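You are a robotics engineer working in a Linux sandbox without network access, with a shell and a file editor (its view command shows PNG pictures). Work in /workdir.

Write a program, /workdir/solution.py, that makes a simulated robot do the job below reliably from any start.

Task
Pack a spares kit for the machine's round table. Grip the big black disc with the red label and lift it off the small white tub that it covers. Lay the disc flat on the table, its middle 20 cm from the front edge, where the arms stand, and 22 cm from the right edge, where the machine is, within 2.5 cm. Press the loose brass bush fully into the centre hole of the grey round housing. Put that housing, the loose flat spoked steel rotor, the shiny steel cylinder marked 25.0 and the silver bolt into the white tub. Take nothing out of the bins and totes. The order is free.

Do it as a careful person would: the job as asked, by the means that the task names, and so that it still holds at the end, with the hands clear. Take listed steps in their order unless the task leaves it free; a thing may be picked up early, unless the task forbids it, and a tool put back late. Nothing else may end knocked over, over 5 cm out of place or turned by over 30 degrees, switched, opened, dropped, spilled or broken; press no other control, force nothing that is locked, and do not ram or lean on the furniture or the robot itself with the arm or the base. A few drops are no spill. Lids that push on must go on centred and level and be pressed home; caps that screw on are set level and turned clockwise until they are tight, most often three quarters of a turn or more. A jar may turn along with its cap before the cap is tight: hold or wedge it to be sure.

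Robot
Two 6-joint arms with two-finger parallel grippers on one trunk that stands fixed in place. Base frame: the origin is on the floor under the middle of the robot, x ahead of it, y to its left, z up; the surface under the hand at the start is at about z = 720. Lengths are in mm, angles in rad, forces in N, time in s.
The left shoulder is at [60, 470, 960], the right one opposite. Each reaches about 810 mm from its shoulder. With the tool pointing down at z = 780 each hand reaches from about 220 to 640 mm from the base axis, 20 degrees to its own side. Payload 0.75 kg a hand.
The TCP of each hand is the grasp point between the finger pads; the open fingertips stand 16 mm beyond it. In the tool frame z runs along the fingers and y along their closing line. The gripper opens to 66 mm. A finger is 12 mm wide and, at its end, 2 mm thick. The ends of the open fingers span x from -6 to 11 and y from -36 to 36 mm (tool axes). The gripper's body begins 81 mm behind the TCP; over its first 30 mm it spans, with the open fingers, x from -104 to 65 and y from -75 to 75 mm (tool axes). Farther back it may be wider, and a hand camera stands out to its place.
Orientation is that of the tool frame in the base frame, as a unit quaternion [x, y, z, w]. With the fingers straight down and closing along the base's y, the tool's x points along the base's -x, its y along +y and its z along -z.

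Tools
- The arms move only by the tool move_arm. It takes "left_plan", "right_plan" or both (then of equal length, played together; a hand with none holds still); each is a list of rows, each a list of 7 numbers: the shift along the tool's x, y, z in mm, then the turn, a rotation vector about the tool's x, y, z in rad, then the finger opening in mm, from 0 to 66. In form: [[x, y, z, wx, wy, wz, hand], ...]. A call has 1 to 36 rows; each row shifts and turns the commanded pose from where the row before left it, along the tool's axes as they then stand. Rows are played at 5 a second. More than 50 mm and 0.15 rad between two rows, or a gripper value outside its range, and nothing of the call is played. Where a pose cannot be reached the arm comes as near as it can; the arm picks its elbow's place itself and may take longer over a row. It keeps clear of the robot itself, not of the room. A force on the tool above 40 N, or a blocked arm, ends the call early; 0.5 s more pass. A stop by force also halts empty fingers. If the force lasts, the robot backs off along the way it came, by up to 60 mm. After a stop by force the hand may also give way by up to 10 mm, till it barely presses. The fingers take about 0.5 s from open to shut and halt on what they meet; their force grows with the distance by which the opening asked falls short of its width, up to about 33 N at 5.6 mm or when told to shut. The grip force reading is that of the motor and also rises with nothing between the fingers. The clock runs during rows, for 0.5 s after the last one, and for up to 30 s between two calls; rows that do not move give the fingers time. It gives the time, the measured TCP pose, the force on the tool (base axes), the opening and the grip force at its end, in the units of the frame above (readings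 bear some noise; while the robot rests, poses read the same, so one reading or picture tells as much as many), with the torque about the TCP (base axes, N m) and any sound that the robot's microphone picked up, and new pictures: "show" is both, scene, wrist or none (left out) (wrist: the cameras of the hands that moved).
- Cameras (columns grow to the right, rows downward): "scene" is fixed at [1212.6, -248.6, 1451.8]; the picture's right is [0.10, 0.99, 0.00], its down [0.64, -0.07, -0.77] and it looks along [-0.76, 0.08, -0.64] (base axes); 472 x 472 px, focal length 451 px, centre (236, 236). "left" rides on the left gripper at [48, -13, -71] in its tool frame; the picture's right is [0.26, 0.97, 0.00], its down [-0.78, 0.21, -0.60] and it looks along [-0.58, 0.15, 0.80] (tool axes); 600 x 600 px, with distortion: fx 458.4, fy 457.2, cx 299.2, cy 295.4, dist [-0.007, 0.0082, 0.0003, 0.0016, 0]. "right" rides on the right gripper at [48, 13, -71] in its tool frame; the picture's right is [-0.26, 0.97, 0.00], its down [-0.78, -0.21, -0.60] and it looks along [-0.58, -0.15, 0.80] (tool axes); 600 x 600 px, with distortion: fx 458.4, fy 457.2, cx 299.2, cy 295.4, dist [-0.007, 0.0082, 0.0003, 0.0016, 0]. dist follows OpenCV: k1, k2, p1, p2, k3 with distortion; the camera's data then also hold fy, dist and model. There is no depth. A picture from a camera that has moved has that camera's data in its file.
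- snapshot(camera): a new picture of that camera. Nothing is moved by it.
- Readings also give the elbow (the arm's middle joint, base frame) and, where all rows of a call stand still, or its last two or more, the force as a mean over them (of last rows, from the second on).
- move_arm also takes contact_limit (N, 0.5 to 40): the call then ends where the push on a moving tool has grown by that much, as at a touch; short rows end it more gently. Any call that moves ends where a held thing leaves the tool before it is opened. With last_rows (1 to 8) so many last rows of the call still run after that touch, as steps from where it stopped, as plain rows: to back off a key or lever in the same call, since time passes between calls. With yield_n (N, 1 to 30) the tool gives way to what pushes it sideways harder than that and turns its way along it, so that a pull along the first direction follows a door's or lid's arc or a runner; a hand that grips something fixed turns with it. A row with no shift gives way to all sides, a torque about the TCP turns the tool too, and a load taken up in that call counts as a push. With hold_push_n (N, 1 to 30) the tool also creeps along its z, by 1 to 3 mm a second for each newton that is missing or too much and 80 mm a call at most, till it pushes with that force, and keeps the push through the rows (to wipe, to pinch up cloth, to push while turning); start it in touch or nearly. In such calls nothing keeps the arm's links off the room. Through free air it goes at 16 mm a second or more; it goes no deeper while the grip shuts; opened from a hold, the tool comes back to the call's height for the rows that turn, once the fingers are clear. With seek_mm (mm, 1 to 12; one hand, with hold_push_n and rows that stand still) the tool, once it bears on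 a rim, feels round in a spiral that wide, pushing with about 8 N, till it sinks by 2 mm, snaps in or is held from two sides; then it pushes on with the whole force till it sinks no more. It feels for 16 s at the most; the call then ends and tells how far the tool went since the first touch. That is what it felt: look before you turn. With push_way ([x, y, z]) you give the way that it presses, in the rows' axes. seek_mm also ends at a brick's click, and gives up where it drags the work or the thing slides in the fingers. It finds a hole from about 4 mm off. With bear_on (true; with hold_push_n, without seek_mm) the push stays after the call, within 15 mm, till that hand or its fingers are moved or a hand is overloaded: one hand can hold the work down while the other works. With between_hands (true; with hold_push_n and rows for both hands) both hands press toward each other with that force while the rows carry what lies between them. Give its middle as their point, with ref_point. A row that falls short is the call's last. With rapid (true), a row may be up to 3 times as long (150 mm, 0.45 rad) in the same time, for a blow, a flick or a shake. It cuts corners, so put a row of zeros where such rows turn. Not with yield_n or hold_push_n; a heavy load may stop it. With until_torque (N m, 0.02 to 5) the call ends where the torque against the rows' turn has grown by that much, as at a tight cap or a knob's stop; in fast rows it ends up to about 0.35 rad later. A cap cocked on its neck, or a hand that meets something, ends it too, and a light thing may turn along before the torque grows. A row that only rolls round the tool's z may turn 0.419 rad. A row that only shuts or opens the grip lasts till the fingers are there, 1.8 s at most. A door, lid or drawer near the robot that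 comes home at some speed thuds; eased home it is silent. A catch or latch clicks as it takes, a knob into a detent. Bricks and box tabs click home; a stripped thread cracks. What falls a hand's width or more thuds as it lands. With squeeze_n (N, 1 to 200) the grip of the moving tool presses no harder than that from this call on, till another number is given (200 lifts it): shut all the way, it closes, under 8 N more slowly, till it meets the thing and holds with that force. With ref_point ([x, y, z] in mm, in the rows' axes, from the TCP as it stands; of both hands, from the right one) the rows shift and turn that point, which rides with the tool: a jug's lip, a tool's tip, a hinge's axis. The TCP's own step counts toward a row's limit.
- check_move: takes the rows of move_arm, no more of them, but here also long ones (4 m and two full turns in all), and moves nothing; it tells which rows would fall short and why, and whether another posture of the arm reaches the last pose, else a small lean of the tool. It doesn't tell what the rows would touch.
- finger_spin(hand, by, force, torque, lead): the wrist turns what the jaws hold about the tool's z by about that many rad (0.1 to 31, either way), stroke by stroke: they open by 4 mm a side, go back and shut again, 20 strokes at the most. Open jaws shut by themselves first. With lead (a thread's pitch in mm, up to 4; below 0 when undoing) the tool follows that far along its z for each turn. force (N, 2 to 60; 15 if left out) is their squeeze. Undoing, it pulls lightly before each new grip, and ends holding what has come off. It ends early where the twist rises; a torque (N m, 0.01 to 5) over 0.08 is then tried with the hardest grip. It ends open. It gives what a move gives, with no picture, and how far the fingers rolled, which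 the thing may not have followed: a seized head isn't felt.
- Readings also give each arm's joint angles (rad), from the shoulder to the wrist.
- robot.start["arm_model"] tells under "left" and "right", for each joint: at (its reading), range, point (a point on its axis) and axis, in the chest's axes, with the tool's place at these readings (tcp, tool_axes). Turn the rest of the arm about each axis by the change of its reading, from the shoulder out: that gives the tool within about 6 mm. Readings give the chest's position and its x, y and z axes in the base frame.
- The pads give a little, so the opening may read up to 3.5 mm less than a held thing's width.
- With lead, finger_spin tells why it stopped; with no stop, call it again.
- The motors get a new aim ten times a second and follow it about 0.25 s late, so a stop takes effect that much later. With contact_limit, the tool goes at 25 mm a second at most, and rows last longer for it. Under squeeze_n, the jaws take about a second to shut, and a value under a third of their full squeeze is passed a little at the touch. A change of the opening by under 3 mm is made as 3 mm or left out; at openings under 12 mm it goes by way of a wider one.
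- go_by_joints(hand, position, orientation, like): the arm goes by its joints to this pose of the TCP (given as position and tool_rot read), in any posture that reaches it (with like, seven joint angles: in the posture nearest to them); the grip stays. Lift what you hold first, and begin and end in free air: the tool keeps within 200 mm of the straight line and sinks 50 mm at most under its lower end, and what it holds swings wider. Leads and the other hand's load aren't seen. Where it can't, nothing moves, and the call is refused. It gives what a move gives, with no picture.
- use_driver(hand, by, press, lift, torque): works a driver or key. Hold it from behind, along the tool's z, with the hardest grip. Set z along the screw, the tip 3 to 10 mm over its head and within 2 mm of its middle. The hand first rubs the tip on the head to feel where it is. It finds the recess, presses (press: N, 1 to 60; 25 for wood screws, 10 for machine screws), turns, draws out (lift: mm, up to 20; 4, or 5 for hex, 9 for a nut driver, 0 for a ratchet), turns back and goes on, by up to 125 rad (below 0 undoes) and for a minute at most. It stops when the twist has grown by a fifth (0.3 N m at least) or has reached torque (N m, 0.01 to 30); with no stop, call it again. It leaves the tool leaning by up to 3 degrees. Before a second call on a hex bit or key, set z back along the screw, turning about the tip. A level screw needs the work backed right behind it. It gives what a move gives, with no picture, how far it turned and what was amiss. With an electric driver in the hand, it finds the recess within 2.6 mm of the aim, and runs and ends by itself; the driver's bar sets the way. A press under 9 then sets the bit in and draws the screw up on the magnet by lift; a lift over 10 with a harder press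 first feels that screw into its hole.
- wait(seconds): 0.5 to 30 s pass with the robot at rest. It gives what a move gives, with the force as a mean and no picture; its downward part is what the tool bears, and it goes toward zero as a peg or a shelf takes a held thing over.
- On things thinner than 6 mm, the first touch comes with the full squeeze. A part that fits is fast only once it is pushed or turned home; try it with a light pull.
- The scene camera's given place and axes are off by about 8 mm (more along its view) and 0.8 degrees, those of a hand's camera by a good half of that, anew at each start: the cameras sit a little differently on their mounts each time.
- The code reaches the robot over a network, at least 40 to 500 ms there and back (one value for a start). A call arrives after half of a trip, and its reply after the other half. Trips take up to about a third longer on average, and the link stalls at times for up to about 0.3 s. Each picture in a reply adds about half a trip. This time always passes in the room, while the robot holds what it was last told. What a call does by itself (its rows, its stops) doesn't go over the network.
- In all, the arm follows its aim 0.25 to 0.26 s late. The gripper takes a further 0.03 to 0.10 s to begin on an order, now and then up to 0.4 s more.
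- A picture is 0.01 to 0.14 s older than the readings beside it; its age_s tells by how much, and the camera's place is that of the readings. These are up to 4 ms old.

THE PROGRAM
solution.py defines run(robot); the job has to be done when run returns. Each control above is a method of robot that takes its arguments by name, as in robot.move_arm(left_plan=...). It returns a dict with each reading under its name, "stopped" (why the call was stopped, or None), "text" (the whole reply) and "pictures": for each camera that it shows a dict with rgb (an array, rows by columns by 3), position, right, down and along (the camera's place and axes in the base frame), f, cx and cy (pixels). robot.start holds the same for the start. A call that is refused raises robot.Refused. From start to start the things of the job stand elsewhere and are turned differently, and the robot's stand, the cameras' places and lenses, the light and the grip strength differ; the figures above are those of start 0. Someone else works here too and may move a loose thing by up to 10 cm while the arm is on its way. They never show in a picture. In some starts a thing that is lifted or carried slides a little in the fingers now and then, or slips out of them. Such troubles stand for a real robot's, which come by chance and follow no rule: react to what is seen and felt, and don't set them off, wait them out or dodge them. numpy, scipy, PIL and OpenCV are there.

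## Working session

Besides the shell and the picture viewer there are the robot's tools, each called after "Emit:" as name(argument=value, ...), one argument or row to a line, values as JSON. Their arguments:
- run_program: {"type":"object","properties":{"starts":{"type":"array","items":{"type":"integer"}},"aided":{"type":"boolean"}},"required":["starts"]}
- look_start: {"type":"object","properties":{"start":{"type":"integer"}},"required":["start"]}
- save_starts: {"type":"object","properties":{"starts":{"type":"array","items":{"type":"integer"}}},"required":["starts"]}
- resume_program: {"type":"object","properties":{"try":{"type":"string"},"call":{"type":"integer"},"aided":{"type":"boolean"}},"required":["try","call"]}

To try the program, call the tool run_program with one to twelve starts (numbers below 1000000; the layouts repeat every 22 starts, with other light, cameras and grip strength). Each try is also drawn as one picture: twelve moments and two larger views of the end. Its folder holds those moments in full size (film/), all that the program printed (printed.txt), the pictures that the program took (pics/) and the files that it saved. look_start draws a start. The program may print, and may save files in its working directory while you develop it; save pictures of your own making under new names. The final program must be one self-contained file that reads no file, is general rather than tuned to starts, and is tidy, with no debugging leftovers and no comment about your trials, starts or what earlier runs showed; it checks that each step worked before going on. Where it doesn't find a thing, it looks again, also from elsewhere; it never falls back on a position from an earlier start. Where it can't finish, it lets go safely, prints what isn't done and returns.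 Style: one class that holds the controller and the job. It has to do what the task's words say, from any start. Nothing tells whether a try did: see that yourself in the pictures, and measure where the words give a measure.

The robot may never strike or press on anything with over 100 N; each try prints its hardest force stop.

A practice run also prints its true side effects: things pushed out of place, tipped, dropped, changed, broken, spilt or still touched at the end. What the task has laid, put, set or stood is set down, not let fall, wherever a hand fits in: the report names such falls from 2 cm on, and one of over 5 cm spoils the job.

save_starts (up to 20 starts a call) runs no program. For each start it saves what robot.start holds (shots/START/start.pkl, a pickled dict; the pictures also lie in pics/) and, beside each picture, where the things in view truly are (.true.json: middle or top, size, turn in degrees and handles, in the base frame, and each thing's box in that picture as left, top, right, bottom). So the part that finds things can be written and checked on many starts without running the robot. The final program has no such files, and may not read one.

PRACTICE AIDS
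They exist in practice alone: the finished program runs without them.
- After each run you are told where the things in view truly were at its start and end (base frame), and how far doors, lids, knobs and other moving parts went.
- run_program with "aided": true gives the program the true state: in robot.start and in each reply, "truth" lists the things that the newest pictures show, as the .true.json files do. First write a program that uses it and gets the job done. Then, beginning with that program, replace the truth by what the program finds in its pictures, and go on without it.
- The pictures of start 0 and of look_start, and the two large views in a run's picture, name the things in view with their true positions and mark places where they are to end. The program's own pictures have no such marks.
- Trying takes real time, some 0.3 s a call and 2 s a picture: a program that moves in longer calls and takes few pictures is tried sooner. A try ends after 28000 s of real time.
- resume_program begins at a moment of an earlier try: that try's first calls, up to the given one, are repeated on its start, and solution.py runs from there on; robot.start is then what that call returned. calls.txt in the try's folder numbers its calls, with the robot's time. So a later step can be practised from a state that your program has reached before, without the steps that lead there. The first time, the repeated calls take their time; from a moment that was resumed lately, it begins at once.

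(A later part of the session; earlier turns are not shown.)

```bash
cd /workdir; ls; ls src dev; wc -l src/*.py; cat tmp/ed.py; cat dev/build.py
```

```text
dev
pics
runs
shots
solution.py
src
start0
tmp
dev:
__pycache__
ba.py
build.py
driver.py
ex.py
fing.py
kin.py
lib.py
off.py
plot.py
rep.py
replay.py
truecam.py
vis.py
vtest.py
vtest2.py

src:
a_geometry.py
b_vision.py
c_classify.py
d_room.py
e_control.py
f_seeing.py
g_planning.py
h_job.py
  159 src/a_geometry.py
  269 src/b_vision.py
  124 src/c_classify.py
  119 src/d_room.py
  265 src/e_control.py
  253 src/f_seeing.py
  158 src/g_planning.py
  509 src/h_job.py
 1856 total
def sub(f,a,b,n=1):
    s=open(f).read(); assert s.count(a)>=1,(f,a); open(f,'w').write(s.replace(a,b,n))
def between(f,a,b,new):
    s=open(f).read(); i=s.index(a); j=s.index(b,i) if b else len(s); open(f,'w').write(s[:i]+new+s[j:])
A,B,C,D,E,F,G,H=['/workdir/src/'+n+'.py' for n in 'a_geometry b_vision c_classify d_room e_control f_seeing g_planning h_job'.split()]
import glob,re,sys
src=''.join(open(f).read() for f in sorted(glob.glob('/workdir/src/[a-z]_*.py')))
lines=[l for l in src.split('\n') if not re.match(r'\s*self\.log(_\w+)?\(',l)]
src='\n'.join(lines)
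src=re.sub(r'\n{4,}','\n\n\n',src).rstrip()+'\n'
compile(src,'solution.py','exec')
assert 'self.log' not in src and 'truth' not in src
open(sys.argv[1] if len(sys.argv)>1 else '/workdir/solution.py','w').write(src)
print(len(src.split('\n')),'lines; longest',max(map(len,src.split('\n'))))
```

```bash
cd /workdir; cat src/a_geometry.py src/b_vision.py
```

```text
"""Packs a spares kit: uncovers the tub, presses the bush into the housing and fills the tub.

The arms are soft and their readings are off by degrees, so everything is measured with the
hand cameras. The fingers' outline tells where a camera sits on its hand, the round parts on
the table tell the errors of the joints, and each grip is aimed anew from close by.
Lengths are in mm and angles in rad, in the base frame.
"""
from contextlib import suppress
from itertools import product
from types import SimpleNamespace as Record

import cv2
import numpy as np
from scipy.spatial.transform import Rotation

HANDS = ("left", "right")
JOINTS = [0, 1, 3, 4, 5, 6]
UP = np.array([0.0, 0.0, 1.0])
TABLE = 720.0
OPEN = 66.0
SEAT = 16.0  # how high the foot of the bush is over the table when it is pressed home

# A finger in the tool frame: the middle of its end, half its width and its thickness there,
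# and by how much its near, far, inner and outer sides flare per mm behind the end.
TIP = np.array([3.3, 0.0, 17.0])
TIP_HALF, TIP_THICK = 5.0, 1.55
FLARE_NEAR, FLARE_FAR, FLARE_IN, FLARE_OUT = 0.206, 0.349, 0.093, 0.424


# ---------------------------------------------------------------- geometry

def turn(vector):
    return cv2.Rodrigues(np.asarray(vector, float))[0]


def turn_vector(matrix):
    return Rotation.from_matrix(matrix).as_rotvec()


def nearest_rotation(axes):
    return Rotation.from_matrix(np.array(axes).T).as_matrix()


def skew(v):
    return np.array([[0, -v[2], v[1]], [v[2], 0, -v[0]], [-v[1], v[0], 0]])


def heading(angle):
    """Level unit vector(s) at this angle from the x axis."""
    return np.stack([np.cos(angle), np.sin(angle), np.zeros_like(angle)], -1)


def bearing(vector):
    return float(np.arctan2(vector[1], vector[0]))


def wrap(angle, period=2 * np.pi):
    return (angle + period / 2) % period - period / 2


def span(a, b):
    """Level distance between two points."""
    return float(np.hypot(a[0] - b[0], a[1] - b[1]))


def at_height(point, height):
    return np.array([point[0], point[1], TABLE + height])


def tool_down(yaw, lean=0.0, roll=0.0):
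    """Fingers down and the camera facing yaw, the tips swung ahead by lean and to the left by roll."""
    return turn(yaw * UP) @ turn([roll, 0, 0]) @ turn([0, -lean, 0]) @ np.diag([-1.0, 1.0, -1.0])


def tool_yaw(rot):
    return bearing(np.cross(rot[:, 1], UP))


def forward(arm, q):
    """Position and axes of the tool at these joint angles, and the Jacobian."""
    rot, shift, axes, points = np.eye(3), np.zeros(3), [], []
    for axis, point, angle in zip(arm.axes, arm.points, q - arm.q_model):
        axes.append(rot @ axis)
        points.append(rot @ point + shift)
        step = turn(axis * angle)
        shift, rot = shift + rot @ (point - step @ point), rot @ step
    p = rot @ arm.p_model + shift
    axes = np.array(axes)
    return p, rot @ arm.rot_model, np.vstack([np.cross(axes, p - np.array(points)).T, axes.T])


def inverse(arm, p, rot, q):
    """Joint angles near q that give this tool pose, or None."""
    weight = np.array([1, 1, 1, 200, 200, 200.0])
    for _ in range(40):
        p_now, rot_now, jac = forward(arm, q)
        error = np.r_[p - p_now, turn_vector(rot @ rot_now.T)] * weight
        if np.abs(error).max() < 0.01:
            return q
        jac = jac * weight[:, None]
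        step = jac.T @ np.linalg.solve(jac @ jac.T + 4 * np.eye(6), error)
        q = q + step * min(1.0, 0.3 / np.abs(step).max())
    return None


def true_pose(arm, q):
    """Where the tool truly is when the joints read q, and the Jacobian."""
    p, rot, jac = forward(arm, q + arm.errors[:6])
    return p + arm.errors[6:9], rot, jac


def true_joints(arm, p, rot, q):
    """The joint readings near q at which the tool truly has this pose, or None."""
    q = inverse(arm, p - arm.errors[6:9], rot, q + arm.errors[:6])
    if q is not None:
        q = q - arm.errors[:6]
        if np.all((q > arm.limits[0] + 0.05) & (q < arm.limits[1] - 0.05)) and q[2] > 0.55:
            return q
    return None


def camera_pose(arm, q):
    """A hand camera's true place and axes. Its tilt is about the fingertips, which fix its place."""
    p, rot, _ = true_pose(arm, q)
    tilt = turn(arm.errors[9:])
    return p + rot @ (TIP + tilt @ (arm.camera_p - TIP)), rot @ tilt @ arm.camera_rot


def sight_of(arm, q, point):
    """A point in a camera's frame, and how that changes with the arm's errors and the point's x and y."""
    p, rot, jac = true_pose(arm, q)
    eye, eye_rot = camera_pose(arm, q)
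    motion = np.c_[jac[:3] - skew(point - p) @ jac[3:], np.eye(3), -skew(point - p - rot @ TIP) @ rot]
    return (point - eye) @ eye_rot, -eye_rot.T @ motion, eye_rot[:2].T


def read_pose(reply, hand):
    return np.array(reply[hand + "_position"]), Rotation.from_quat(reply[hand + "_tool_rot"]).as_matrix()


def project(view, points):
    c = (points - view.p) @ view.rot
    depth = np.maximum(c[..., 2], 1.0)
    x, y = c[..., 0] / depth, c[..., 1] / depth
    k1, k2, p1, p2 = view.dist[:4]
    r2 = np.minimum(x * x + y * y, 2.0)
    k = 1 + k1 * r2 + k2 * r2 * r2
    return np.stack([x * k + 2 * p1 * x * y + p2 * (r2 + 2 * x * x),
                     y * k + p1 * (r2 + 2 * y * y) + 2 * p2 * x * y], -1) * view.f + view.centre


def sample(image, uv):
    """Bilinear values of an image at points, zero outside it."""
    flat = uv.reshape(-1, 2).astype(np.float32)
    grid = np.resize(flat, (len(flat) // 512 + 1, 512, 2))
    values = cv2.remap(image, grid[..., 0], grid[..., 1], cv2.INTER_LINEAR)
    return values.reshape(-1, *image.shape[2:])[:len(flat)].reshape(uv.shape[:-1] + image.shape[2:])


# ---------------------------------------------------------------- outlines

# Round things: the height of the face that is matched, the outer radius, and the circles that
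# show as (radius, height, side); side 1 is the half toward the camera, -1 the other, 0 all.
HOUSING = [(24, 21, -1), (23.2, 21.8, 1), (24, 0.5, 1), (20.5, 22, 0), (12.2, 22, 1)]
SHAPES = {
    "disc": Record(top=46.0, radius=90.0, circles=[(90, 45.5, -1), (90, 45.5, 1), (90, 0, 1)]),
    "housing": Record(top=22.0, radius=24.0, circles=HOUSING + [(6.1, 22, 0)]),
    "bushed housing": Record(top=22.0, radius=24.0, circles=HOUSING + [(10.2, 28.9, 0), (3.8, 29, 0)]),
    "bush": Record(top=13.0, radius=10.5, circles=[(10.2, 12.9, 0), (3.8, 13, 0)]),
    "cylinder": Record(top=25.0, radius=24.0, circles=[(23.9, 24.8, -1), (23.9, 24.8, 1)]),
    "rotor": Record(top=9.5, radius=27.0, circles=[(26.8, 9.2, -1), (21.8, 9.5, 0), (9.6, 12, -1)]),
    "bolt": Record(top=7.0, radius=30.0, circles=None),
    "tub": Record(top=60.0, radius=72.0, circles=None),
}


def segment(start, end, count):
    """Points along a line, and its direction at each."""
    start, end = np.array(start, float), np.array(end, float)
    way = (end - start) / np.linalg.norm(end - start)
    return start + np.linspace(0.08, 0.92, count)[:, None] * (end - start), np.tile(way, (count, 1))


def joined(parts):
    return np.vstack([p for p, _ in parts]), np.vstack([t for _, t in parts])


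def round_outline(circles, eye):
    parts = []
    for radius, height, side in circles:
        out = heading(np.linspace(0, 2 * np.pi, int(24 + 1.5 * radius), endpoint=False))
        points = radius * out + height * UP
        sight = eye - points
        facing = (out * sight).sum(1) / np.linalg.norm(sight, axis=1)
        shown = facing > 0.05 if side > 0 else facing < 0.05 if side < 0 else np.isfinite(facing)
        parts.append((points[shown], np.cross(UP, out[shown])))
    return joined(parts)


def tub_outline():
    parts = []
    for angle in np.arange(4) * np.pi / 2:
        out, along = heading(angle), heading(angle + np.pi / 2)
        for half in (58.7, 52.8):
            middle = half * out + 60 * UP
            parts.append(segment(middle - 48 * along, middle + 48 * along, 16))
    return joined(parts)


def outline(kind, base, yaw, eye):
    """Points and tangents of a thing's edges as seen from eye; base is the middle of its foot."""
    rot = turn(yaw * UP)
    eye = (eye - base) @ rot
    points, tangents = tub_outline() if kind == "tub" else round_outline(SHAPES[kind].circles, eye)
    return points @ rot.T + base, tangents @ rot.T


def finger_corners(gap, side, back):
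    """Corners of a finger's section so far behind its end: near and far inner, far and near outer."""
    near, far = TIP[0] + TIP_HALF + FLARE_NEAR * back, TIP[0] - TIP_HALF - FLARE_FAR * back
    inner, outer = gap / 2 + FLARE_IN * back, gap / 2 + TIP_THICK + FLARE_OUT * back
    return np.array([[x, side * y, TIP[2] - back]
                     for x, y in ((near, inner), (far, inner), (far, outer), (near, outer))])


def finger_outline(gap):
    parts = []
    for side in (-1, 1):
        end, root = finger_corners(gap, side, 0), finger_corners(gap, side, 30)
        for a, b in ((end[0], end[1]), (end[1], root[1]), (root[3], end[3])):
            parts.append(segment(*(a, b)[::-side], 10))
    return joined(parts)


# ---------------------------------------------------------------- edges

def image_normals(view, points, tangents):
    uv = project(view, points)
    along = project(view, points + 0.05 * tangents) - uv
    along /= np.linalg.norm(along, axis=1, keepdims=True) + 1e-9
    return uv, np.c_[along[:, 1], -along[:, 0]]


def find_edges(view, uv, normals, reach):
    """How far along each normal the nearest strong edge lies, and whether there is one."""
    steps = np.arange(-np.ceil(reach) - 3, np.ceil(reach) + 3.1, 0.5)
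    profile = sample(view.smooth, uv[:, None] + steps[None, :, None] * normals[:, None])
    slope = np.linalg.norm(profile[:, 2:] - profile[:, :-2], axis=2)
    steps = steps[1:-1]
    peak = (slope[:, 1:-1] >= slope[:, :-2]) & (slope[:, 1:-1] >= slope[:, 2:])
    off = steps[1:-1] / reach
    merit = np.sqrt(slope[:, 1:-1]) * peak * np.exp(-0.5 * off ** 2) * (np.abs(off) < 1.3)
    row, best = np.arange(len(uv)), merit.argmax(1) + 1
    a, b, c = slope[row, best - 1], slope[row, best], slope[row, best + 1]
    offset = steps[best] + 0.25 * np.clip((a - c) / np.minimum(a - 2 * b + c, -1e-9), -2, 2)
    edge, tangents = uv + offset[:, None] * normals, normals[:, ::-1] * [-1, 1]
    aslant = np.linalg.norm(sample(view.smooth, edge + tangents) - sample(view.smooth, edge - tangents), axis=1) / 2
    beside = np.minimum(slope[row, np.maximum(best - 5, 0)], slope[row, np.minimum(best + 5, len(steps) - 1)])
    return offset, (merit.max(1) > 0) & (b - beside > 1.2 * view.grain) & (aslant < 0.7 * b)


def fit_edges(view, model, x, steps, prior, reaches, usable):
    """Moves the parameters x until the model's outline lies on the picture's edges.

    model(x) gives points and tangents, and prior is the weight that holds x where it began.
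    Returns x, its covariance, and the shares of the outline that are in view and that fit.
    """
    start = x
    for reach in reaches:
        points, tangents = model(x, None)
        uv, normals = image_normals(view, points, tangents)
        offset, found = find_edges(view, uv, normals, reach)
        in_view = usable(uv, normals)
        jac = np.stack([((project(view, model(x + d, x)[0]) - uv) * normals).sum(1) / d.sum()
                        for d in np.diag(steps)], 1)
        change = np.zeros(len(x))
        for scale in (reach, reach / 2, reach / 4, reach / 4):
            miss = offset - jac @ change
            weight = (found & in_view) / (1 + (miss / max(scale, 0.6)) ** 2) ** 2
            normal = jac.T @ (jac * weight[:, None]) + prior
            change = np.linalg.solve(normal, jac.T @ (weight * offset) + prior @ (start - x))
        x = x + change
    fits = found & in_view & (np.abs(offset - jac @ change) < max(1.2, reaches[-1] / 2))
    return x, np.linalg.inv(normal), in_view.mean(), fits.sum() / max(in_view.sum(), 1)


def fit_mount(view, gap):
    """Where a camera sits in the tool frame, by the fingers' outline: a shift and its merit.

    The view is given in the tool frame, at the camera's nominal place.
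    """
    points, tangents = finger_outline(gap)
    normals = image_normals(view, points, tangents)[1]
    grid = np.mgrid[-14:14.1:0.8, -14:14.1:0.8, -14:14.1:2].reshape(3, -1).T @ view.rot.T
    uv = project(view, points[::2] - grid[:, None])
    outside, inside = (sample(view.grey, uv + s * normals[::2]) for s in (4, -4))
    shift = grid[np.clip(np.log((outside + 0.05) / (inside + 0.05)), -0.7, 0.7).mean(1).argmax()]
    shift, _, in_view, fit = fit_edges(
        view, lambda x, _: (points - x, tangents), shift, [0.1] * 3, np.eye(3) / 100, (6, 3, 2),
        lambda uv, n: (sample(view.grey, uv + 5 * n) > 0.45) & (sample(view.grey, uv - 5 * n) < 0.45))
    return Record(shift=shift, merit=in_view * fit)


def refine(view, kind, base, yaw, slack, height_slack):
    """Fits a thing's outline to the picture from a guess that may be off by slack."""
    def model(x, seen_as):
        eye = view.p if seen_as is None else x[:3] + turn((x[3] - seen_as[3]) * UP) @ (view.p - seen_as[:3])
        return outline(kind, x[:3], x[3], eye)

    top = base + SHAPES[kind].top * UP
    scale = view.f[0] / max((top - view.p) @ view.rot[:, 2], 40.0)
    last = max(1.5, 0.6 * scale)
    reaches = np.geomspace(max(slack * scale, last), last, 4)
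    prior = np.diag([1e-4, 1e-4, 4 / height_slack ** 2, 1.0 if SHAPES[kind].circles is None else 1e6])
    x, cov, in_view, fit = fit_edges(view, model, np.r_[base, yaw], [0.1, 0.1, 0.1, 0.002], prior,
                                     reaches, lambda uv, n: sample(view.free, uv) > 0.9)
    return Record(kind=kind, base=x[:3], yaw=x[3], cov=cov[:3, :3], in_view=in_view, fit=fit, scale=scale,
                  doubt=0.008)


# ---------------------------------------------------------------- finding things

def make_view(picture):
    """A picture prepared for matching, its colours scaled so that the table is about 1."""
    rgb = picture["rgb"].astype(np.float32)
    few = rgb[::4, ::4].reshape(-1, 3)
    bright = few[few.sum(1) >= np.percentile(few.sum(1), 70)]
    colour = rgb / np.maximum(np.median(bright, axis=0), 30)
    smooth = cv2.GaussianBlur(np.sqrt(colour + 0.05), (0, 0), 0.9)
    grey = cv2.GaussianBlur(colour.mean(2), (0, 0), 0.9)
    slope = np.linalg.norm(smooth[::4, 1::4] - smooth[::4, :-1:4], axis=2)
    return Record(colour=colour, smooth=smooth, grey=grey,
                  grain=max(float(np.median(slope[grey[::4, :-1:4] > 0.6])), 0.002) + 0.001,
                  f=np.array([picture["f"], picture.get("fy", picture["f"])]),
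                  centre=np.array([picture["cx"], picture["cy"]]), dist=picture.get("dist", np.zeros(5)))


def unhidden(view, bodies):
    """1 where none of these convex bodies, each given by its corners, hides the picture."""
    free = np.ones(view.grey.shape, np.uint8)
    for corners in bodies:
        cv2.fillConvexPoly(free, cv2.convexHull(project(view, corners).round().astype(np.int32)), 0)
    return cv2.erode(free, np.ones((9, 9), np.uint8), borderValue=0).astype(np.float32)


def plan_view(view, middle, reach, height, step):
    """The picture laid onto a level plane: rows run along x and columns along y."""
    ticks = np.arange(-reach, reach + step / 2, step)
    points = np.stack(np.broadcast_arrays(middle[0] + ticks[:, None], middle[1] + ticks, middle[2] + height), -1)
    sight = points - view.p
    uv = project(view, points).astype(np.float32)
    scale = view.f[0] / np.linalg.norm(sight, axis=2)
    steep = (-sight[..., 2] * scale / view.f[0] > 0.4) & (sight @ view.rot[:, 2] > 20)
    blur = 0.5 * step * view.f[0] / max(view.p[2] - middle[2] - height, 60)
    smooth = cv2.GaussianBlur(view.smooth, (0, 0), blur) if blur > 0.8 else view.smooth
    return Record(points=points, pixels=scale * step,
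                  image=cv2.remap(smooth, uv, None, cv2.INTER_LINEAR, borderMode=cv2.BORDER_REPLICATE),
                  free=cv2.remap(view.free, uv, None, cv2.INTER_LINEAR) * steep)


def edge_field(plan, grain):
    """Direction of the edges as cos and sin of twice their angle, and their strength, at most 1."""
    gx, gy = (cv2.Sobel(plan.image, -1, *d) / 8 for d in ((0, 1), (1, 0)))
    strength = (gx * gx + gy * gy).sum(2)
    norm = plan.free / (strength + (3 * grain * np.minimum(plan.pixels, 1.5)) ** 2)
    fields = (gx * gx - gy * gy).sum(2), 2 * (gx * gy).sum(2), strength
    return [(f * norm).astype(np.float32) for f in fields]


def outline_response(fields, points, tangents, step):
    """At each place of a plan view, how well the edges there follow this outline."""
    half = int(np.abs(points[:, :2]).max() / step) + 4
    rows, cols = (points[:, :2] / step + half).round().astype(int).T
    angle = 2 * np.arctan2(tangents[:, 0], -tangents[:, 1])
    response = 0
    for field, value in zip(fields, (np.cos(angle), np.sin(angle))):
        kernel = np.zeros((2 * half + 1,) * 2, np.float32)
        np.add.at(kernel, (rows, cols), value / len(points))
        response = response + cv2.filter2D(field, -1, cv2.GaussianBlur(kernel, (0, 0), 0.7),
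                                           borderType=cv2.BORDER_CONSTANT)
    return response


def candidates(view, kind, middle, reach, sizes):
    """The places within reach of middle where the edges look most like this thing from above."""
    shape = SHAPES[kind]
    step = 3.0 if kind == "disc" else 1.5 if kind == "tub" or reach > 200 and kind != "bush" else 1.0
    plan = plan_view(view, middle, reach + shape.radius, shape.top, step)
    fields = edge_field(plan, view.grain)
    if shape.circles:
        rings = {(r, shape.top, 0) for r, height, _ in shape.circles if abs(height - shape.top) < 3}
        tries = [(s, 0.0, round_outline([(r * s, h, 0) for r, h, _ in rings], 1e4 * UP)) for s in sizes]
    else:
        tries = [(1.0, yaw, outline(kind, np.zeros(3), yaw, 1e4 * UP))
                 for yaw in np.arange(0, np.pi / 2, np.pi / 36)]
    responses = np.array([outline_response(fields, *lines, step) for _, _, lines in tries])
    best = responses.max(0) * (np.linalg.norm(plan.points[..., :2] - middle[:2], axis=2) <= reach)
    found = []
    for _ in range(5):
        row, col = np.unravel_index(best.argmax(), best.shape)
        if best[row, col] < 0.15:
            break
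        yaw = tries[responses[:, row, col].argmax()][1]
        found += [(view.p + (plan.points[row, col] - view.p) / size - shape.top * UP, yaw) for size in sizes]
        cv2.circle(best, (int(col), int(row)), int(0.6 * shape.radius / step), 0, -1)
    return found


def ring_colours(view, base, height, radii):
    """Colours on level rings round a point, where they are in view."""
    points = base + height * UP + np.array(radii)[:, None, None] * heading(np.linspace(0, 2 * np.pi, 36))
    uv = project(view, points.reshape(-1, 3))
    colours = sample(view.colour, uv)[sample(view.free, uv) > 0.9]
    return colours if len(colours) else np.full((1, 3), np.nan)


def yellowness(colours):
    return (np.minimum(colours[..., 0], colours[..., 1]) - colours[..., 2]) / (colours.sum(-1) + 0.1)


def blueness(colours):
    return (colours[..., 2] - colours[..., 1]) / (colours.sum(-1) + 0.1)


def redness(colours):
    return (colours[..., 0] - colours[..., 1:].max(-1)) / (colours.sum(-1) + 0.1)
```

```bash
cd /workdir; cat src/c_classify.py src/d_room.py
```

```text
def looks_right(view, seen):
    """Whether a fitted outline has the colours of the thing that was looked for."""
    shape = SHAPES[seen.kind]
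    if seen.in_view < 0.6 or seen.fit < 0.55:
        return False

    def rings(*radii, height=shape.top):
        return ring_colours(view, seen.base, height, radii)

    def level(colours):
        return np.median(colours.mean(1))

    if seen.kind == "tub":
        return True
    if not np.percentile(rings(shape.radius + 16, shape.radius + 22, height=0).mean(1), 65) > 0.55:
        return False
    if seen.kind == "disc":
        return level(rings(30, 50, 75)) < 0.5 and np.mean(redness(rings(66, 74, 82)) > 0.2) > 0.01
    if seen.kind in ("bush", "bushed housing"):
        height = SHAPES["bush"].top + SEAT * (seen.kind != "bush")
        face, hole = rings(6, 8, height=height), rings(0.5, 1.5, 2.5, height=height)
        glares = level(face) > 1.0 and np.median(yellowness(hole)) > 0.03
        return (glares or np.median(yellowness(face)) > 0.05) and level(hole) < 0.75 * level(face)
    hub = np.median(blueness(rings(6, 7.5, height=12 if seen.kind == "rotor" else shape.top)))
    if seen.kind == "rotor":
        return hub > 0.035 > np.median(blueness(rings(16, 24)))
    if seen.kind == "housing":
        return (0.3 < level(rings(14, 16, 18, 22)) < 0.88 and np.percentile(blueness(rings(8, 10, 12)), 85) < 0.035
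                and level(rings(1, 2.5)) < 0.55 * level(rings(8, 10)))
    label = rings(*range(2, 14)).mean(1)
    return (seen.fit > 0.68 and level(rings(1, 3, 5)) > 0.5 and abs(hub) < 0.025
            and 0.12 < np.percentile(label, 3) < 0.8 * np.percentile(label, 80))


def bolt_zones(along, across):
    """The shank, the head's wings, the table at both sides and beyond both ends, from above."""
    x, y = along, np.abs(across)
    wide = np.where(x < -16, 9, 5)
    return ((np.abs(x) < 28) & (y < 4.5), (np.abs(x + 25.5) < 3.5) & (y > 5) & (y < 9),
            (np.abs(x) < 33) & (y > wide + 5) & (y < wide + 11), (np.abs(np.abs(x) - 39) < 4) & (y < 9))


def gleam(view, base, yaw):
    """How much brighter than both its sides a line along a bolt's shank is; a mere edge has no such line."""
    points = (base + SHAPES["bolt"].top * UP + np.arange(-14, 22, 2.0)[:, None, None] * heading(yaw)
              + np.arange(-9, 9.1, 0.75)[:, None] * heading(yaw + np.pi / 2))
    levels = sample(view.smooth, project(view, points)).mean(2)
    sides = np.maximum(np.minimum.accumulate(levels, 1), np.minimum.accumulate(levels[:, ::-1], 1)[:, ::-1])
    return np.percentile((levels - sides).max(1), 30)


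def find_bolt(view, middle, reach, on_table, least=0.7):
    """The bolt shows as a patch of fine detail of its shape, with shade and gleam, on the smooth table."""
    step = 1.5 if reach > 100 else 1.0
    plan = plan_view(view, middle, reach + 45, SHAPES["bolt"].top, step)
    grey = plan.image.mean(2)
    detail = np.abs(grey - cv2.GaussianBlur(grey, (0, 0), 2.0 / step))
    busy = np.clip(cv2.GaussianBlur(detail, (0, 0), 1.0 / step) / 0.012 - 0.4, 0, 1)
    free = cv2.erode((plan.free * on_table(plan.points)).astype(np.float32), np.ones((5, 5)))
    busy = busy * free + 0.25 * (1 - free)
    dx, dy = np.mgrid[-45:45.1:step, -45:45.1:step]
    yaws = np.arange(0, 2 * np.pi, np.pi / 18)

    def zones(yaw, shift=(0, 0)):
        c, s = np.cos(yaw), np.sin(yaw)
        x, y = dx - shift[0], dy - shift[1]
        return bolt_zones(c * x + s * y, c * y - s * x)

    def kernel(*place):
        return sum(w * z / z.sum() for w, z in zip((0.75, 0.25, -0.8, -0.6), zones(*place))).astype(np.float32)

    def bolt_at(row, col, yaw):
        patch, levels = (cv2.getRectSubPix(image, dx.shape, (float(col), float(row))) for image in (busy, grey))
        shank, wings, flanks, _ = zones(yaw)
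        shaded = np.percentile(levels[shank | wings], 10) < 0.92 * np.percentile(levels[flanks], 75)
        tries = list(product(yaw + np.linspace(-0.12, 0.12, 7), product(range(-3, 4), repeat=2)))
        merits = np.array([(patch * kernel(*place)).sum() for place in tries])
        weights = np.exp((merits - merits.max()) / 0.02)
        yaw, shift = (np.average([place[i] for place in tries], 0, weights) for i in (0, 1))
        base = np.r_[plan.points[row, col, :2] + shift, middle[2]]
        return Record(kind="bolt", base=base, yaw=yaw, cov=None, in_view=1.0, scale=plan.pixels[row, col] / step,
                      fit=shaded * (merits.max() + min(gleam(view, base, yaw), 0.2) - 0.1))

    scores, found = np.array([cv2.filter2D(busy, -1, kernel(yaw)) for yaw in yaws]), []
    best = scores.max(0) * (np.linalg.norm(plan.points[..., :2] - middle[:2], axis=2) <= reach) * (grey > 0.5)
    while len(found) < 4 and best.max() > least - 0.1:
        row, col = np.unravel_index(best.argmax(), best.shape)
        found.append(bolt_at(row, col, yaws[scores[:, row, col].argmax()]))
        best *= np.linalg.norm(plan.points - plan.points[row, col], axis=2) > 40
    return max((seen for seen in found if seen.fit > least), key=lambda seen: seen.fit, default=None)


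def detect(view, kind, middle, reach, rough=False):
    """The best match for a round thing or the tub within reach of middle, or None."""
    best = None
    for base, yaw in candidates(view, kind, middle, reach, (0.9, 0.95, 1.0, 1.05, 1.1) if rough else (1.0,)):
        seen = refine(view, kind, base, yaw, 6 if kind == "disc" else 2.5, 20)
        seen.doubt *= 5 if rough else 1
        if looks_right(view, seen) and (best is None or seen.fit > best.fit + 0.02):
            best = seen
    return best


def trace(view, kind, base, yaw, reach):
    """The outline of a thing that is known to be near base, be it in shade or partly hidden; or None."""
    guesses = [(base, yaw)] + [(base + 4.5 * out, yaw) for out in heading(np.arange(6) * np.pi / 3)]
    fits = [refine(view, kind, *guess, 4.0, 2.0) for guess in guesses + candidates(view, kind, base, reach, (1.0,))]
    fits = [seen for seen in fits if seen.in_view > 0.12 and seen.fit > 0.5 and span(seen.base, base) < reach]
    return max(fits, key=lambda seen: seen.fit * seen.in_view ** 0.5 - span(seen.base, base) / 55, default=None)


def flange_gap(view, base):
    """By how much the bush stands proud of its seat in a housing near base, or None if it isn't in it."""
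    bush = trace(view, "bush", base + SEAT * UP, 0.0, 12.0)
    if bush is None:
        return None
    top = bush.base + SHAPES["bush"].top * UP
    hidden = unhidden(view, [top + 10.5 * heading(np.arange(16) * np.pi / 8) - np.array([8 * UP, 0 * UP] * 8)])
    housing = trace(Record(**{**vars(view), "free": view.free * hidden}), "housing", base, 0.0, 12.0)
    if housing is None:
        return None
    sight = top - view.p
    on_axis = bush.base + sight * ((housing.base - top)[:2] @ sight[:2]) / (sight[:2] @ sight[:2])
    return on_axis[2] - housing.base[2] - SEAT if span(on_axis, housing.base) < 2 else None


# ---------------------------------------------------------------- the table

def median_shown(values, shown, axis):
    return np.ma.median(np.ma.masked_array(values, ~shown), axis)


def table_edge(view, inside, outward, width):
    """The edge that is met going outward from a place on the table: a point and a normal, or None.

    Shade before an edge goes on darkening up to it, so the edge is where the darkening ends.
    """
    steps = np.arange(0, 600, 2.0)
    points = (inside + steps[:, None, None] * heading(outward)
              + np.arange(-width, width, 4.0)[:, None] * heading(outward + np.pi / 2))
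    uv = project(view, points)
    level, shown = sample(view.smooth, uv).mean(2), sample(view.free, uv) > 0.9
    drop, shown = level[:-3] - level[3:], shown[:-3] & shown[3:]
    shown &= shown.sum(1, keepdims=True) >= 15
    darkening, change = (median_shown(d, shown, 1).filled(0) for d in (drop, np.abs(drop)))
    first = int(np.argmax(change > 0.07))
    if first < 8 or median_shown(level[first - 8:first], shown[first - 8:first], None) < 0.75:
        return None
    end = first + int(np.argmax(darkening[first:] < 0.008))
    distance = steps[end - 7 + change[end - 7:end + 4].argmax()] + 3

    def line(x, _):
        middle, along = inside + x[0] * heading(x[1]), width * heading(x[1] + np.pi / 2)
        return segment(middle - along, middle + along, 80)

    x, _, in_view, fit = fit_edges(view, line, np.array([distance, outward]), [0.1, 0.002], np.diag([1e-4, 100]),
                                   (6, 4, 2), lambda uv, n: sample(view.free, uv) > 0.9)
    if in_view * width < 30 or fit < 0.4:
        return None
    return Record(point=inside + x[0] * heading(x[1]), normal=heading(x[1]))


def table_levels(views):
    """Places on the table, and the brightest and the usual level that the views show at each."""
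    points = np.stack([*np.mgrid[200:950:5.0, -500:600:5.0], np.full((150, 220), TABLE)], -1)
    levels, shown = [], []
    for view in views:
        sight, uv = points - view.p, project(view, points)
        levels.append(sample(view.grey, uv))
        shown.append((sample(view.free, uv) > 0.9) & (sight @ view.rot[:, 2] > 50)
                     & (-sight[..., 2] > 0.45 * np.linalg.norm(sight, axis=2)))
    levels, shown = np.array(levels), np.array(shown)
    return points, np.ma.masked_array(levels, ~shown).max(0).filled(1), median_shown(levels, shown, 0).filled(1)


# ---------------------------------------------------------------- room to move

# The gripper's body in the tool frame: its rail, the box on its far side, its camera and the wrist.
BODY = np.array([[x, y, z] for xs, ys, zs in (
    ((-32, 0, 32), range(-75, 76, 25), (-81,)), ((-104, -80, -55), (-25, 0, 25), (-81, -135)),
    ((40, 65), (-30, 0, 30), (-60,)), ((-45, 45), (-45, 45), (-150, -200))) for x in xs for y in ys for z in zs])
# What is in the way is given as upright columns: rows of x, y, radius and height above the table.
FAR = 1e5
PLATFORM = [188 - FAR, 0, FAR, 165]
BIN_HEIGHT, CLUTTER_HEIGHT = 195.0, 20.0


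def hand_points(gap):
    return np.vstack([BODY] + [finger_corners(gap, side, back)
                               for side in (-1, 1) for back in (0, 7, 15, 25, 40, 60, 80)])


def columns_of(thing):
    if thing.kind == "tub":
        parts = [(x, y, 15, 60) for x in np.linspace(-45, 45, 5) for y in np.linspace(-45, 45, 5)]
    elif thing.kind == "bolt":
        parts = [(-24, 0, 10, 18)] + [(x, 0, 6, 13) for x in range(-16, 25, 8)]
    elif thing.kind == "disc":
        parts = [(0, 0, 90, 46), (0, 0, 12, 56)]
    elif thing.kind in ("housing", "bushed housing"):
        parts = [(0, 0, 24, 30)]
    else:
        parts = [(0, 0, SHAPES[thing.kind].radius, SHAPES[thing.kind].top + 1)]
    parts = np.array(parts, float)
    return np.c_[parts[:, :2] @ turn(thing.yaw * UP)[:2, :2].T + thing.base[:2], parts[:, 2],
                 parts[:, 3] + thing.level - TABLE]


def corners_of(thing):
    """Points round a thing, at its foot and at its top."""
    ring = heading(np.linspace(0, 2 * np.pi, 16, endpoint=False))
    return np.vstack([np.array([x, y, z]) + radius * ring for x, y, radius, height in columns_of(thing)
                      for z in (thing.level, TABLE + height)])


def beside(points, columns):
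    """Level distance from each point to each column."""
    return np.linalg.norm(points[:, None, :2] - columns[:, :2], axis=2) - columns[:, 2]


def clearance(points, columns):
    aside, above = beside(points, columns), points[:, 2:] - TABLE - columns[:, 3]
    return np.where((aside > 0) & (above > 0), np.hypot(aside, above), np.maximum(aside, above)).min(initial=FAR)


def between(p_from, rot_from, p, rot, share):
    """The pose at a share of the way between two, turning about the upright without passing behind."""
    spin = (tool_yaw(rot) - tool_yaw(rot_from)) * UP
    swing = turn_vector(rot_from.T @ turn(-spin) @ rot)
    return p_from + share * (p - p_from), turn(share * spin) @ rot_from @ turn(share * swing)


def strain(arm, wrist):
    """How hard it is for the arm to have its wrist at these points: near full stretch it sticks."""
    stretch = np.linalg.norm(wrist - arm.shoulder, axis=-1)
    cost = (np.maximum(stretch - 520, 0) / 25) ** 2 + (np.maximum(260 - stretch, 0) / 30) ** 2
    return np.where(stretch < 572, cost, np.inf)


def burden(arm, kind, p, rot):
    """The share of its strength that an arm's shoulder needs to lift a thing at this pose."""
    own = 10.5 * span(p - 200 * rot[:, 2], arm.shoulder) + 8 * span(p, arm.shoulder)
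    return (own + 1.55 * GRIPS[kind].weight * span(p, arm.shoulder)) / arm.strength
```

```bash
cd /workdir; cat src/e_control.py
```

```text
# ---------------------------------------------------------------- the robot and the job

# By how much a joint's command has to lead it to move it backward and forward: a fixed part and
# a part per mm of the level lever from the joint to the tool. It also gives way per N mm of load.
LEADS = np.outer([-1, 1], [2.3, 0, 0, 2.7, 3.8, 2.5]) * 1e-3
LEVER_LEADS = np.array([[0, -85, -45, 0, 0, 0], [0, -8, 0, 0, 0, 0]]) * 1e-6
GIVE = np.array([0, 3.8, 3.0, 35.0, 35.0, 0]) * 1e-6
# Spread of an arm's errors: its joints' zeros, the place of its foot and the tilt of its camera.
ERROR_SPREAD = np.array([0.06] * 6 + [10.0] * 3 + [0.007] * 3)
JOINT_NOISE = 0.002
STRAY = 18.0  # a thing that is seen farther than this from its place has been moved
STRENGTH = 13300.0  # the moment in N mm that a shoulder lifts
EASY_POSTURE = [0.2, 1.45, 0.0, 1.5, 0.0]  # of the joints after the first: the hand is high and points down

# Places of a camera from which the table is surveyed, with the hand's yaw and lean in degrees.
SURVEY = {
    "right": [((320, -430, 1120), 0, -25), ((280, -220, 1120), 10, -20), ((300, -120, 1060), 50, -10),
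              ((480, -300, 1040), 110, -10), ((500, -370, 930), 155, 25)],
    "left": [((280, 80, 1100), -30, -15), ((300, 120, 1020), 10, 0), ((420, 300, 1060), -90, -10),
             ((290, 300, 1120), -10, -20)],
}
FRONT_VIEWS = [((500, -370, 930), 155, 25), ((520, -420, 920), 165, 20), ((470, -300, 900), 150, 25)]
RIGHT_VIEWS = [((320, -430, 1120), 0, -25), ((420, -380, 1040), -70, -10), ((380, -450, 1060), -30, -20)]

# How things are gripped: the height of the fingertips over the foot, the width there, the
# opening to come with, and the weight in N.
GRIPS = {
    "disc": Record(low=47.0, width=24.0, opening=46.0, weight=4.5),
    "bush": Record(low=8.0, width=21.0, opening=38.0, weight=0.0),
    "housing": Record(low=11.0, width=48.0, opening=OPEN, weight=0.8),
    "bushed housing": Record(low=11.0, width=48.0, opening=OPEN, weight=0.8),
    "cylinder": Record(low=12.0, width=48.0, opening=OPEN, weight=3.0),
    "rotor": Record(low=2.5, width=54.0, opening=OPEN, weight=0.6),
    "bolt": Record(low=2.0, width=10.0, opening=28.0, weight=0.4),
    "tub": Record(low=46.0, width=4.0, opening=22.0, weight=0.0),
}
PAD = TIP - [0, 0, 4]
LEANS = np.radians([0, 5, 10, 15, 20, 26, 32, 38, -8, -16])
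TURNS = np.radians(np.arange(-105, 106, 15))

# The tub's contents in the order of packing. Each comes down by way of these places in the tub:
# along, across and the height of its foot. Sliding down opposite walls, two just fit side by side.
LAYOUT = {
    "bolt": [(12, 35, 73), (14, 37, 3.5)],
    "cylinder": [(-19, 2, 73), (-28, 3, 30), (-30, 3, 3.5)],
    "bushed housing": [(19, -3, 73), (31, -4, 34), (28.5, -4, 3.5)],
    "rotor": [(-19, 0, 73), (-20, 0, 28.5)],
}
TUB_LEAN, PRESS_LEAN, BOLT_ROLL = np.radians([10.5, 10.5, 15])
TUB_WALL = 55.0
ENTRY_PUSHES, PRESSES = (16.0, 21.0, 24.0), (27.0, 31.0, 33.0, 35.0)
ATTEMPTS = 9
COVER_HEIGHT, FROM_FRONT, FROM_RIGHT = 25.0, 200.0, 220.0


def led_pose(arm, q, way, push=0.0):
    """The command that brings the joints to q; way is -1 to 1 as each moves backward or forward.

    It bears what the hand holds, and pushes down with so many N more.
    """
    levers = forward(arm, q)[2][2]
    load = GRIPS[arm.held.kind].weight if arm.held and arm.held.borne else 0.0
    back, forth = arm.leads + LEVER_LEADS * np.abs(levers) + (load - push) * GIVE * levers
    return forward(arm, q + (back + forth) / 2 + way * np.maximum(forth - back, 0) / 2)[:2]


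def grip_place(thing, rot):
    """Where the TCP is when it grips a thing with these axes."""
    lean = np.arccos(-rot[2, 2])
    pad = thing.base + (GRIPS[thing.kind].low + 4 * np.cos(lean) + 5 * np.sin(lean)) * UP
    if thing.kind == "bolt":
        pad = pad - 6 * heading(thing.yaw)
    return pad - rot @ PAD


def overlap(kind):
    """How far the fingertips reach below the highest point of a gripped thing."""
    return (56.0 if kind == "disc" else 30.0 if "housing" in kind else SHAPES[kind].top) - GRIPS[kind].low


def headroom(kind, rot):
    """From how far back along the fingers a thing is approached, so that they begin clear of its top."""
    return max(overlap(kind) + 8, 20) / -rot[2, 2]


def foot_of(arm):
    """Where the middle of the held thing's foot is."""
    return arm.p + arm.rot @ arm.held.offset


def grips(arm):
    """Whether the fingers stand as far apart as the held thing is wide."""
    return abs(arm.gap + 1 - GRIPS[arm.held.kind].width) < min(5, GRIPS[arm.held.kind].width * 0.6)


def within(tub, points):
    """How far points lie inside the walls of a tub."""
    return TUB_WALL - np.abs((points - tub.base) @ turn(tub.yaw * UP))[..., :2].max(-1)


def set_at(thing, base, yaw=None):
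    """A thing as it would be at another place."""
    return Record(**{**vars(thing), "base": base, "level": base[2], "mark": None,
                     "yaw": thing.yaw if yaw is None else yaw})


class Setback(Exception):
    """A step didn't work as planned."""


class KitPacker:
    """The controller of both arms, and the job."""

    def __init__(self, robot):
        self.robot = robot
        self.arms = {hand: self.make_arm(hand) for hand in HANDS}
        self.things, self.packed, self.shots = {}, {}, []
        self.fixtures, self.clutter, self.lane = np.array([PLATFORM]), np.zeros((0, 4)), np.zeros((0, 4))
        self.front = self.right = self.goal = self.tub_home = self.bolt_side = None
        self.uncovered = self.upset = self.snapped = False
        self.presser = self.beyond_grip = None
        self.wedged = set()  # things that no hand gets at; the tub may push them aside
        self.deeper = {"bolt": 0.0, "rotor": 0.0}  # low things are gripped lower down after a miss
        self.take_readings(robot.start)

    def make_arm(self, hand):
        start = self.robot.start
        model, picture = start["arm_model"][hand], start["pictures"][hand]
        chest, axes = np.array(start["chest position"]), np.array(model["axis"])[JOINTS]
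        p, rot = read_pose(start, hand)
        camera_rot = nearest_rotation([picture["right"], picture["down"], picture["along"]])
        points = np.array(model["point"])[JOINTS] + chest
        return Record(hand=hand, axes=axes / np.linalg.norm(axes, axis=1, keepdims=True), points=points,
                      shoulder=points[1], q_model=np.array(model["at"])[JOINTS], p_model=chest + model["tcp"],
                      rot_model=nearest_rotation(model["tool_axes"]), limits=np.array(model["range"])[JOINTS].T,
                      camera_p=(picture["position"] - p) @ rot, camera_rot=rot.T @ camera_rot,
                      errors=np.zeros(12), leads=LEADS.copy(), strength=STRENGTH, command=(p, rot),
                      opening=OPEN, held=None, parked=False, cramped=False)

    # ------------------------------------------------------------ moving

    def take_readings(self, reply):
        self.reply = reply
        self.snapped |= "snap" in str(reply.get("heard"))
        for hand, arm in self.arms.items():
            q = np.array(reply[hand + "_joint angles"])[JOINTS]
            exact = inverse(arm, *read_pose(reply, hand), q)
            arm.q = q if exact is None else exact
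            arm.gap = reply[hand + "_finger_gap"]
            arm.p, arm.rot, _ = true_pose(arm, arm.q)

    def play(self, arm, commands):
        """Plays the rows that take the commanded pose through these poses."""
        rows = []
        for p, rot in commands:
            p_from, rot_from = arm.command
            swing = turn_vector(rot_from.T @ rot)
            count = int(max(np.linalg.norm(p - p_from) / 48, np.linalg.norm(swing) / 0.145)) + 1
            for k in range(count):
                shift = (p - p_from) @ rot_from @ turn(swing * k / count)
                rows.append([*(np.r_[shift, swing] / count).tolist(), float(arm.opening)])
            arm.command = p, rot
        for first in range(0, len(rows), 36):
            self.take_readings(self.robot.move_arm(**{arm.hand + "_plan": rows[first:first + 36]}))
            reason, arm.cramped = self.reply["stopped"], "out of reach" in self.reply["text"]
            if reason or arm.cramped:
                arm.command = read_pose(self.reply, arm.hand)
                self.go_to_joints(arm, arm.q)
                raise Setback(f"the {arm.hand} arm was {reason or 'short of its pose'}")

    def go_to_joints(self, arm, q):
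        """Gives the commanded pose outright, which also makes it known."""
        p, rot = led_pose(arm, q, 0)
        self.take_readings(self.robot.go_by_joints(
            hand=arm.hand, position=p.tolist(), orientation=Rotation.from_matrix(rot).as_quat().tolist(),
            like=np.insert(q, 2, 0.0).tolist()))
        arm.command = read_pose(self.reply, arm.hand) if self.reply["stopped"] else (p, rot)

    def move(self, arm, *goals, step=35.0, free=True):
        """Takes the true tool along straight lines through these poses.

        Each joint's command leads it by as much as its friction takes, and slackens at the end.
        In free air, what a joint then still lacks is added to its lead.
        """
        start, q, way, commands = (arm.p, arm.rot), arm.q, np.zeros(6), []
        for goal in goals:
            swing = max(np.linalg.norm(turn_vector(start[1].T @ goal[1])), abs(tool_yaw(goal[1]) - tool_yaw(start[1])))
            count = int(1.5 * max(np.linalg.norm(goal[0] - start[0]) / step, swing / 0.13)) + 2
            for share in np.sin(np.arange(1, count + 1) / count * np.pi / 2) ** 2:
                q_next = true_joints(arm, *between(*start, *goal, share), q)
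                if q_next is None:
                    arm.cramped = True
                    raise Setback(f"the {arm.hand} arm can't reach that far")
                way = np.clip(way + (q_next - q) / 0.0005, -1, 1)
                for q in np.linspace(q, q_next, int(np.abs(q_next - q).max() / 0.17) + 2)[1:]:
                    commands.append(led_pose(arm, q, way))
            start = goal
        arm.parked = False
        self.play(arm, commands + commands[-1:] * 2 + [led_pose(arm, q, 0)] * 2)
        self.log_move(arm, goals[-1], q, way)
        if free:
            arm.leads += np.array([way < -0.9, way > 0.9]) * np.clip(0.5 * (q - arm.q), -0.01, 0.01)
            arm.leads = np.clip(arm.leads, LEADS - 0.014, LEADS + 0.014)

    def settle(self, arm, p, rot):
        """Corrects a pose in free air until it is reached."""
        for _ in range(3):
            if np.linalg.norm(arm.p - p) > 2.5 or np.linalg.norm(turn_vector(arm.rot.T @ rot)) > 0.03:
                self.move(arm, (p, rot))

    def press(self, arm, force):
        """Pushes straight down by loading just the joints that bear the push, and slackens again.

        Returns by how much the tool comes up in that.
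        """
        way = -np.sign(forward(arm, arm.q)[2][2]) * [0, 1, 1, 0, 0, 0]
        with suppress(Setback):
            self.play(arm, [led_pose(arm, arm.q, way, force * min(k / 6, 1)) for k in range(12)])
        self.log('  press', force, arm.p, self.reply[arm.hand + '_contact_force'])
        lowest = arm.p[2]
        self.play(arm, [led_pose(arm, arm.q, 0)] * 2)
        return arm.p[2] - lowest

    def travel(self, arm, p, rot):
        """Goes to a pose in free air, no higher than it takes to pass over what lies between."""
        for other in self.arms.values():
            if other is not arm:
                self.park(other)
        self.pass_over(arm, p, rot)

    def pass_over(self, arm, p, rot):
        points, margin, stair = hand_points(arm.opening), 25.0, FAR
        if arm.held:
            points, stair = np.vstack([hand_points(arm.gap), arm.held.corners]), 20.0
            margin = 10.0 + 1.5 * GRIPS[arm.held.kind].weight
        columns = np.vstack([self.obstacles(), self.clutter, [0, 0, FAR, 0]])
        poses = [between(arm.p, arm.rot, p, rot, share) for share in np.linspace(0, 1, int(span(p, arm.p) / 15) + 8)]
        needs = []
        for place, axes in poses:
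            offsets = points @ axes.T
            heights = TABLE + margin + columns[:, 3] - offsets[:, 2:]
            needs.append(heights[beside(place + offsets, columns) < margin].max())
        needs = np.maximum(np.maximum(needs[:-1], needs[1:]), min(p[2], arm.p[2]))
        needs = np.minimum(np.maximum.accumulate(needs), np.maximum.accumulate(needs[::-1])[::-1])
        levels = np.r_[arm.p[2], needs.max() - (needs.max() - needs) // stair * stair, p[2]]
        corners = []
        for k, (place, axes) in enumerate(poses):
            before, after = levels[k:k + 2]
            heights = [after] * int(after > before + 1) if k == 0 else [before] * int(before > after + 1) \
                if k == len(poses) - 1 else [before, after] * int(before != after)
            corners += [(np.r_[place[:2], height], axes) for height in heights]
        self.move(arm, *corners, (p, rot), step=22.0 if arm.held else 35.0)

    def park(self, arm):
        if not arm.parked:
            side = np.sign(arm.shoulder[1])
            self.pass_over(arm, np.array([300, 420 * side, 1000]), tool_down(-0.2 * side))
            arm.parked = True

    def set_opening(self, arm, opening):
        if opening != arm.opening and arm.held is None:
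            arm.opening = opening
            self.play(arm, [arm.command] * 3)
```

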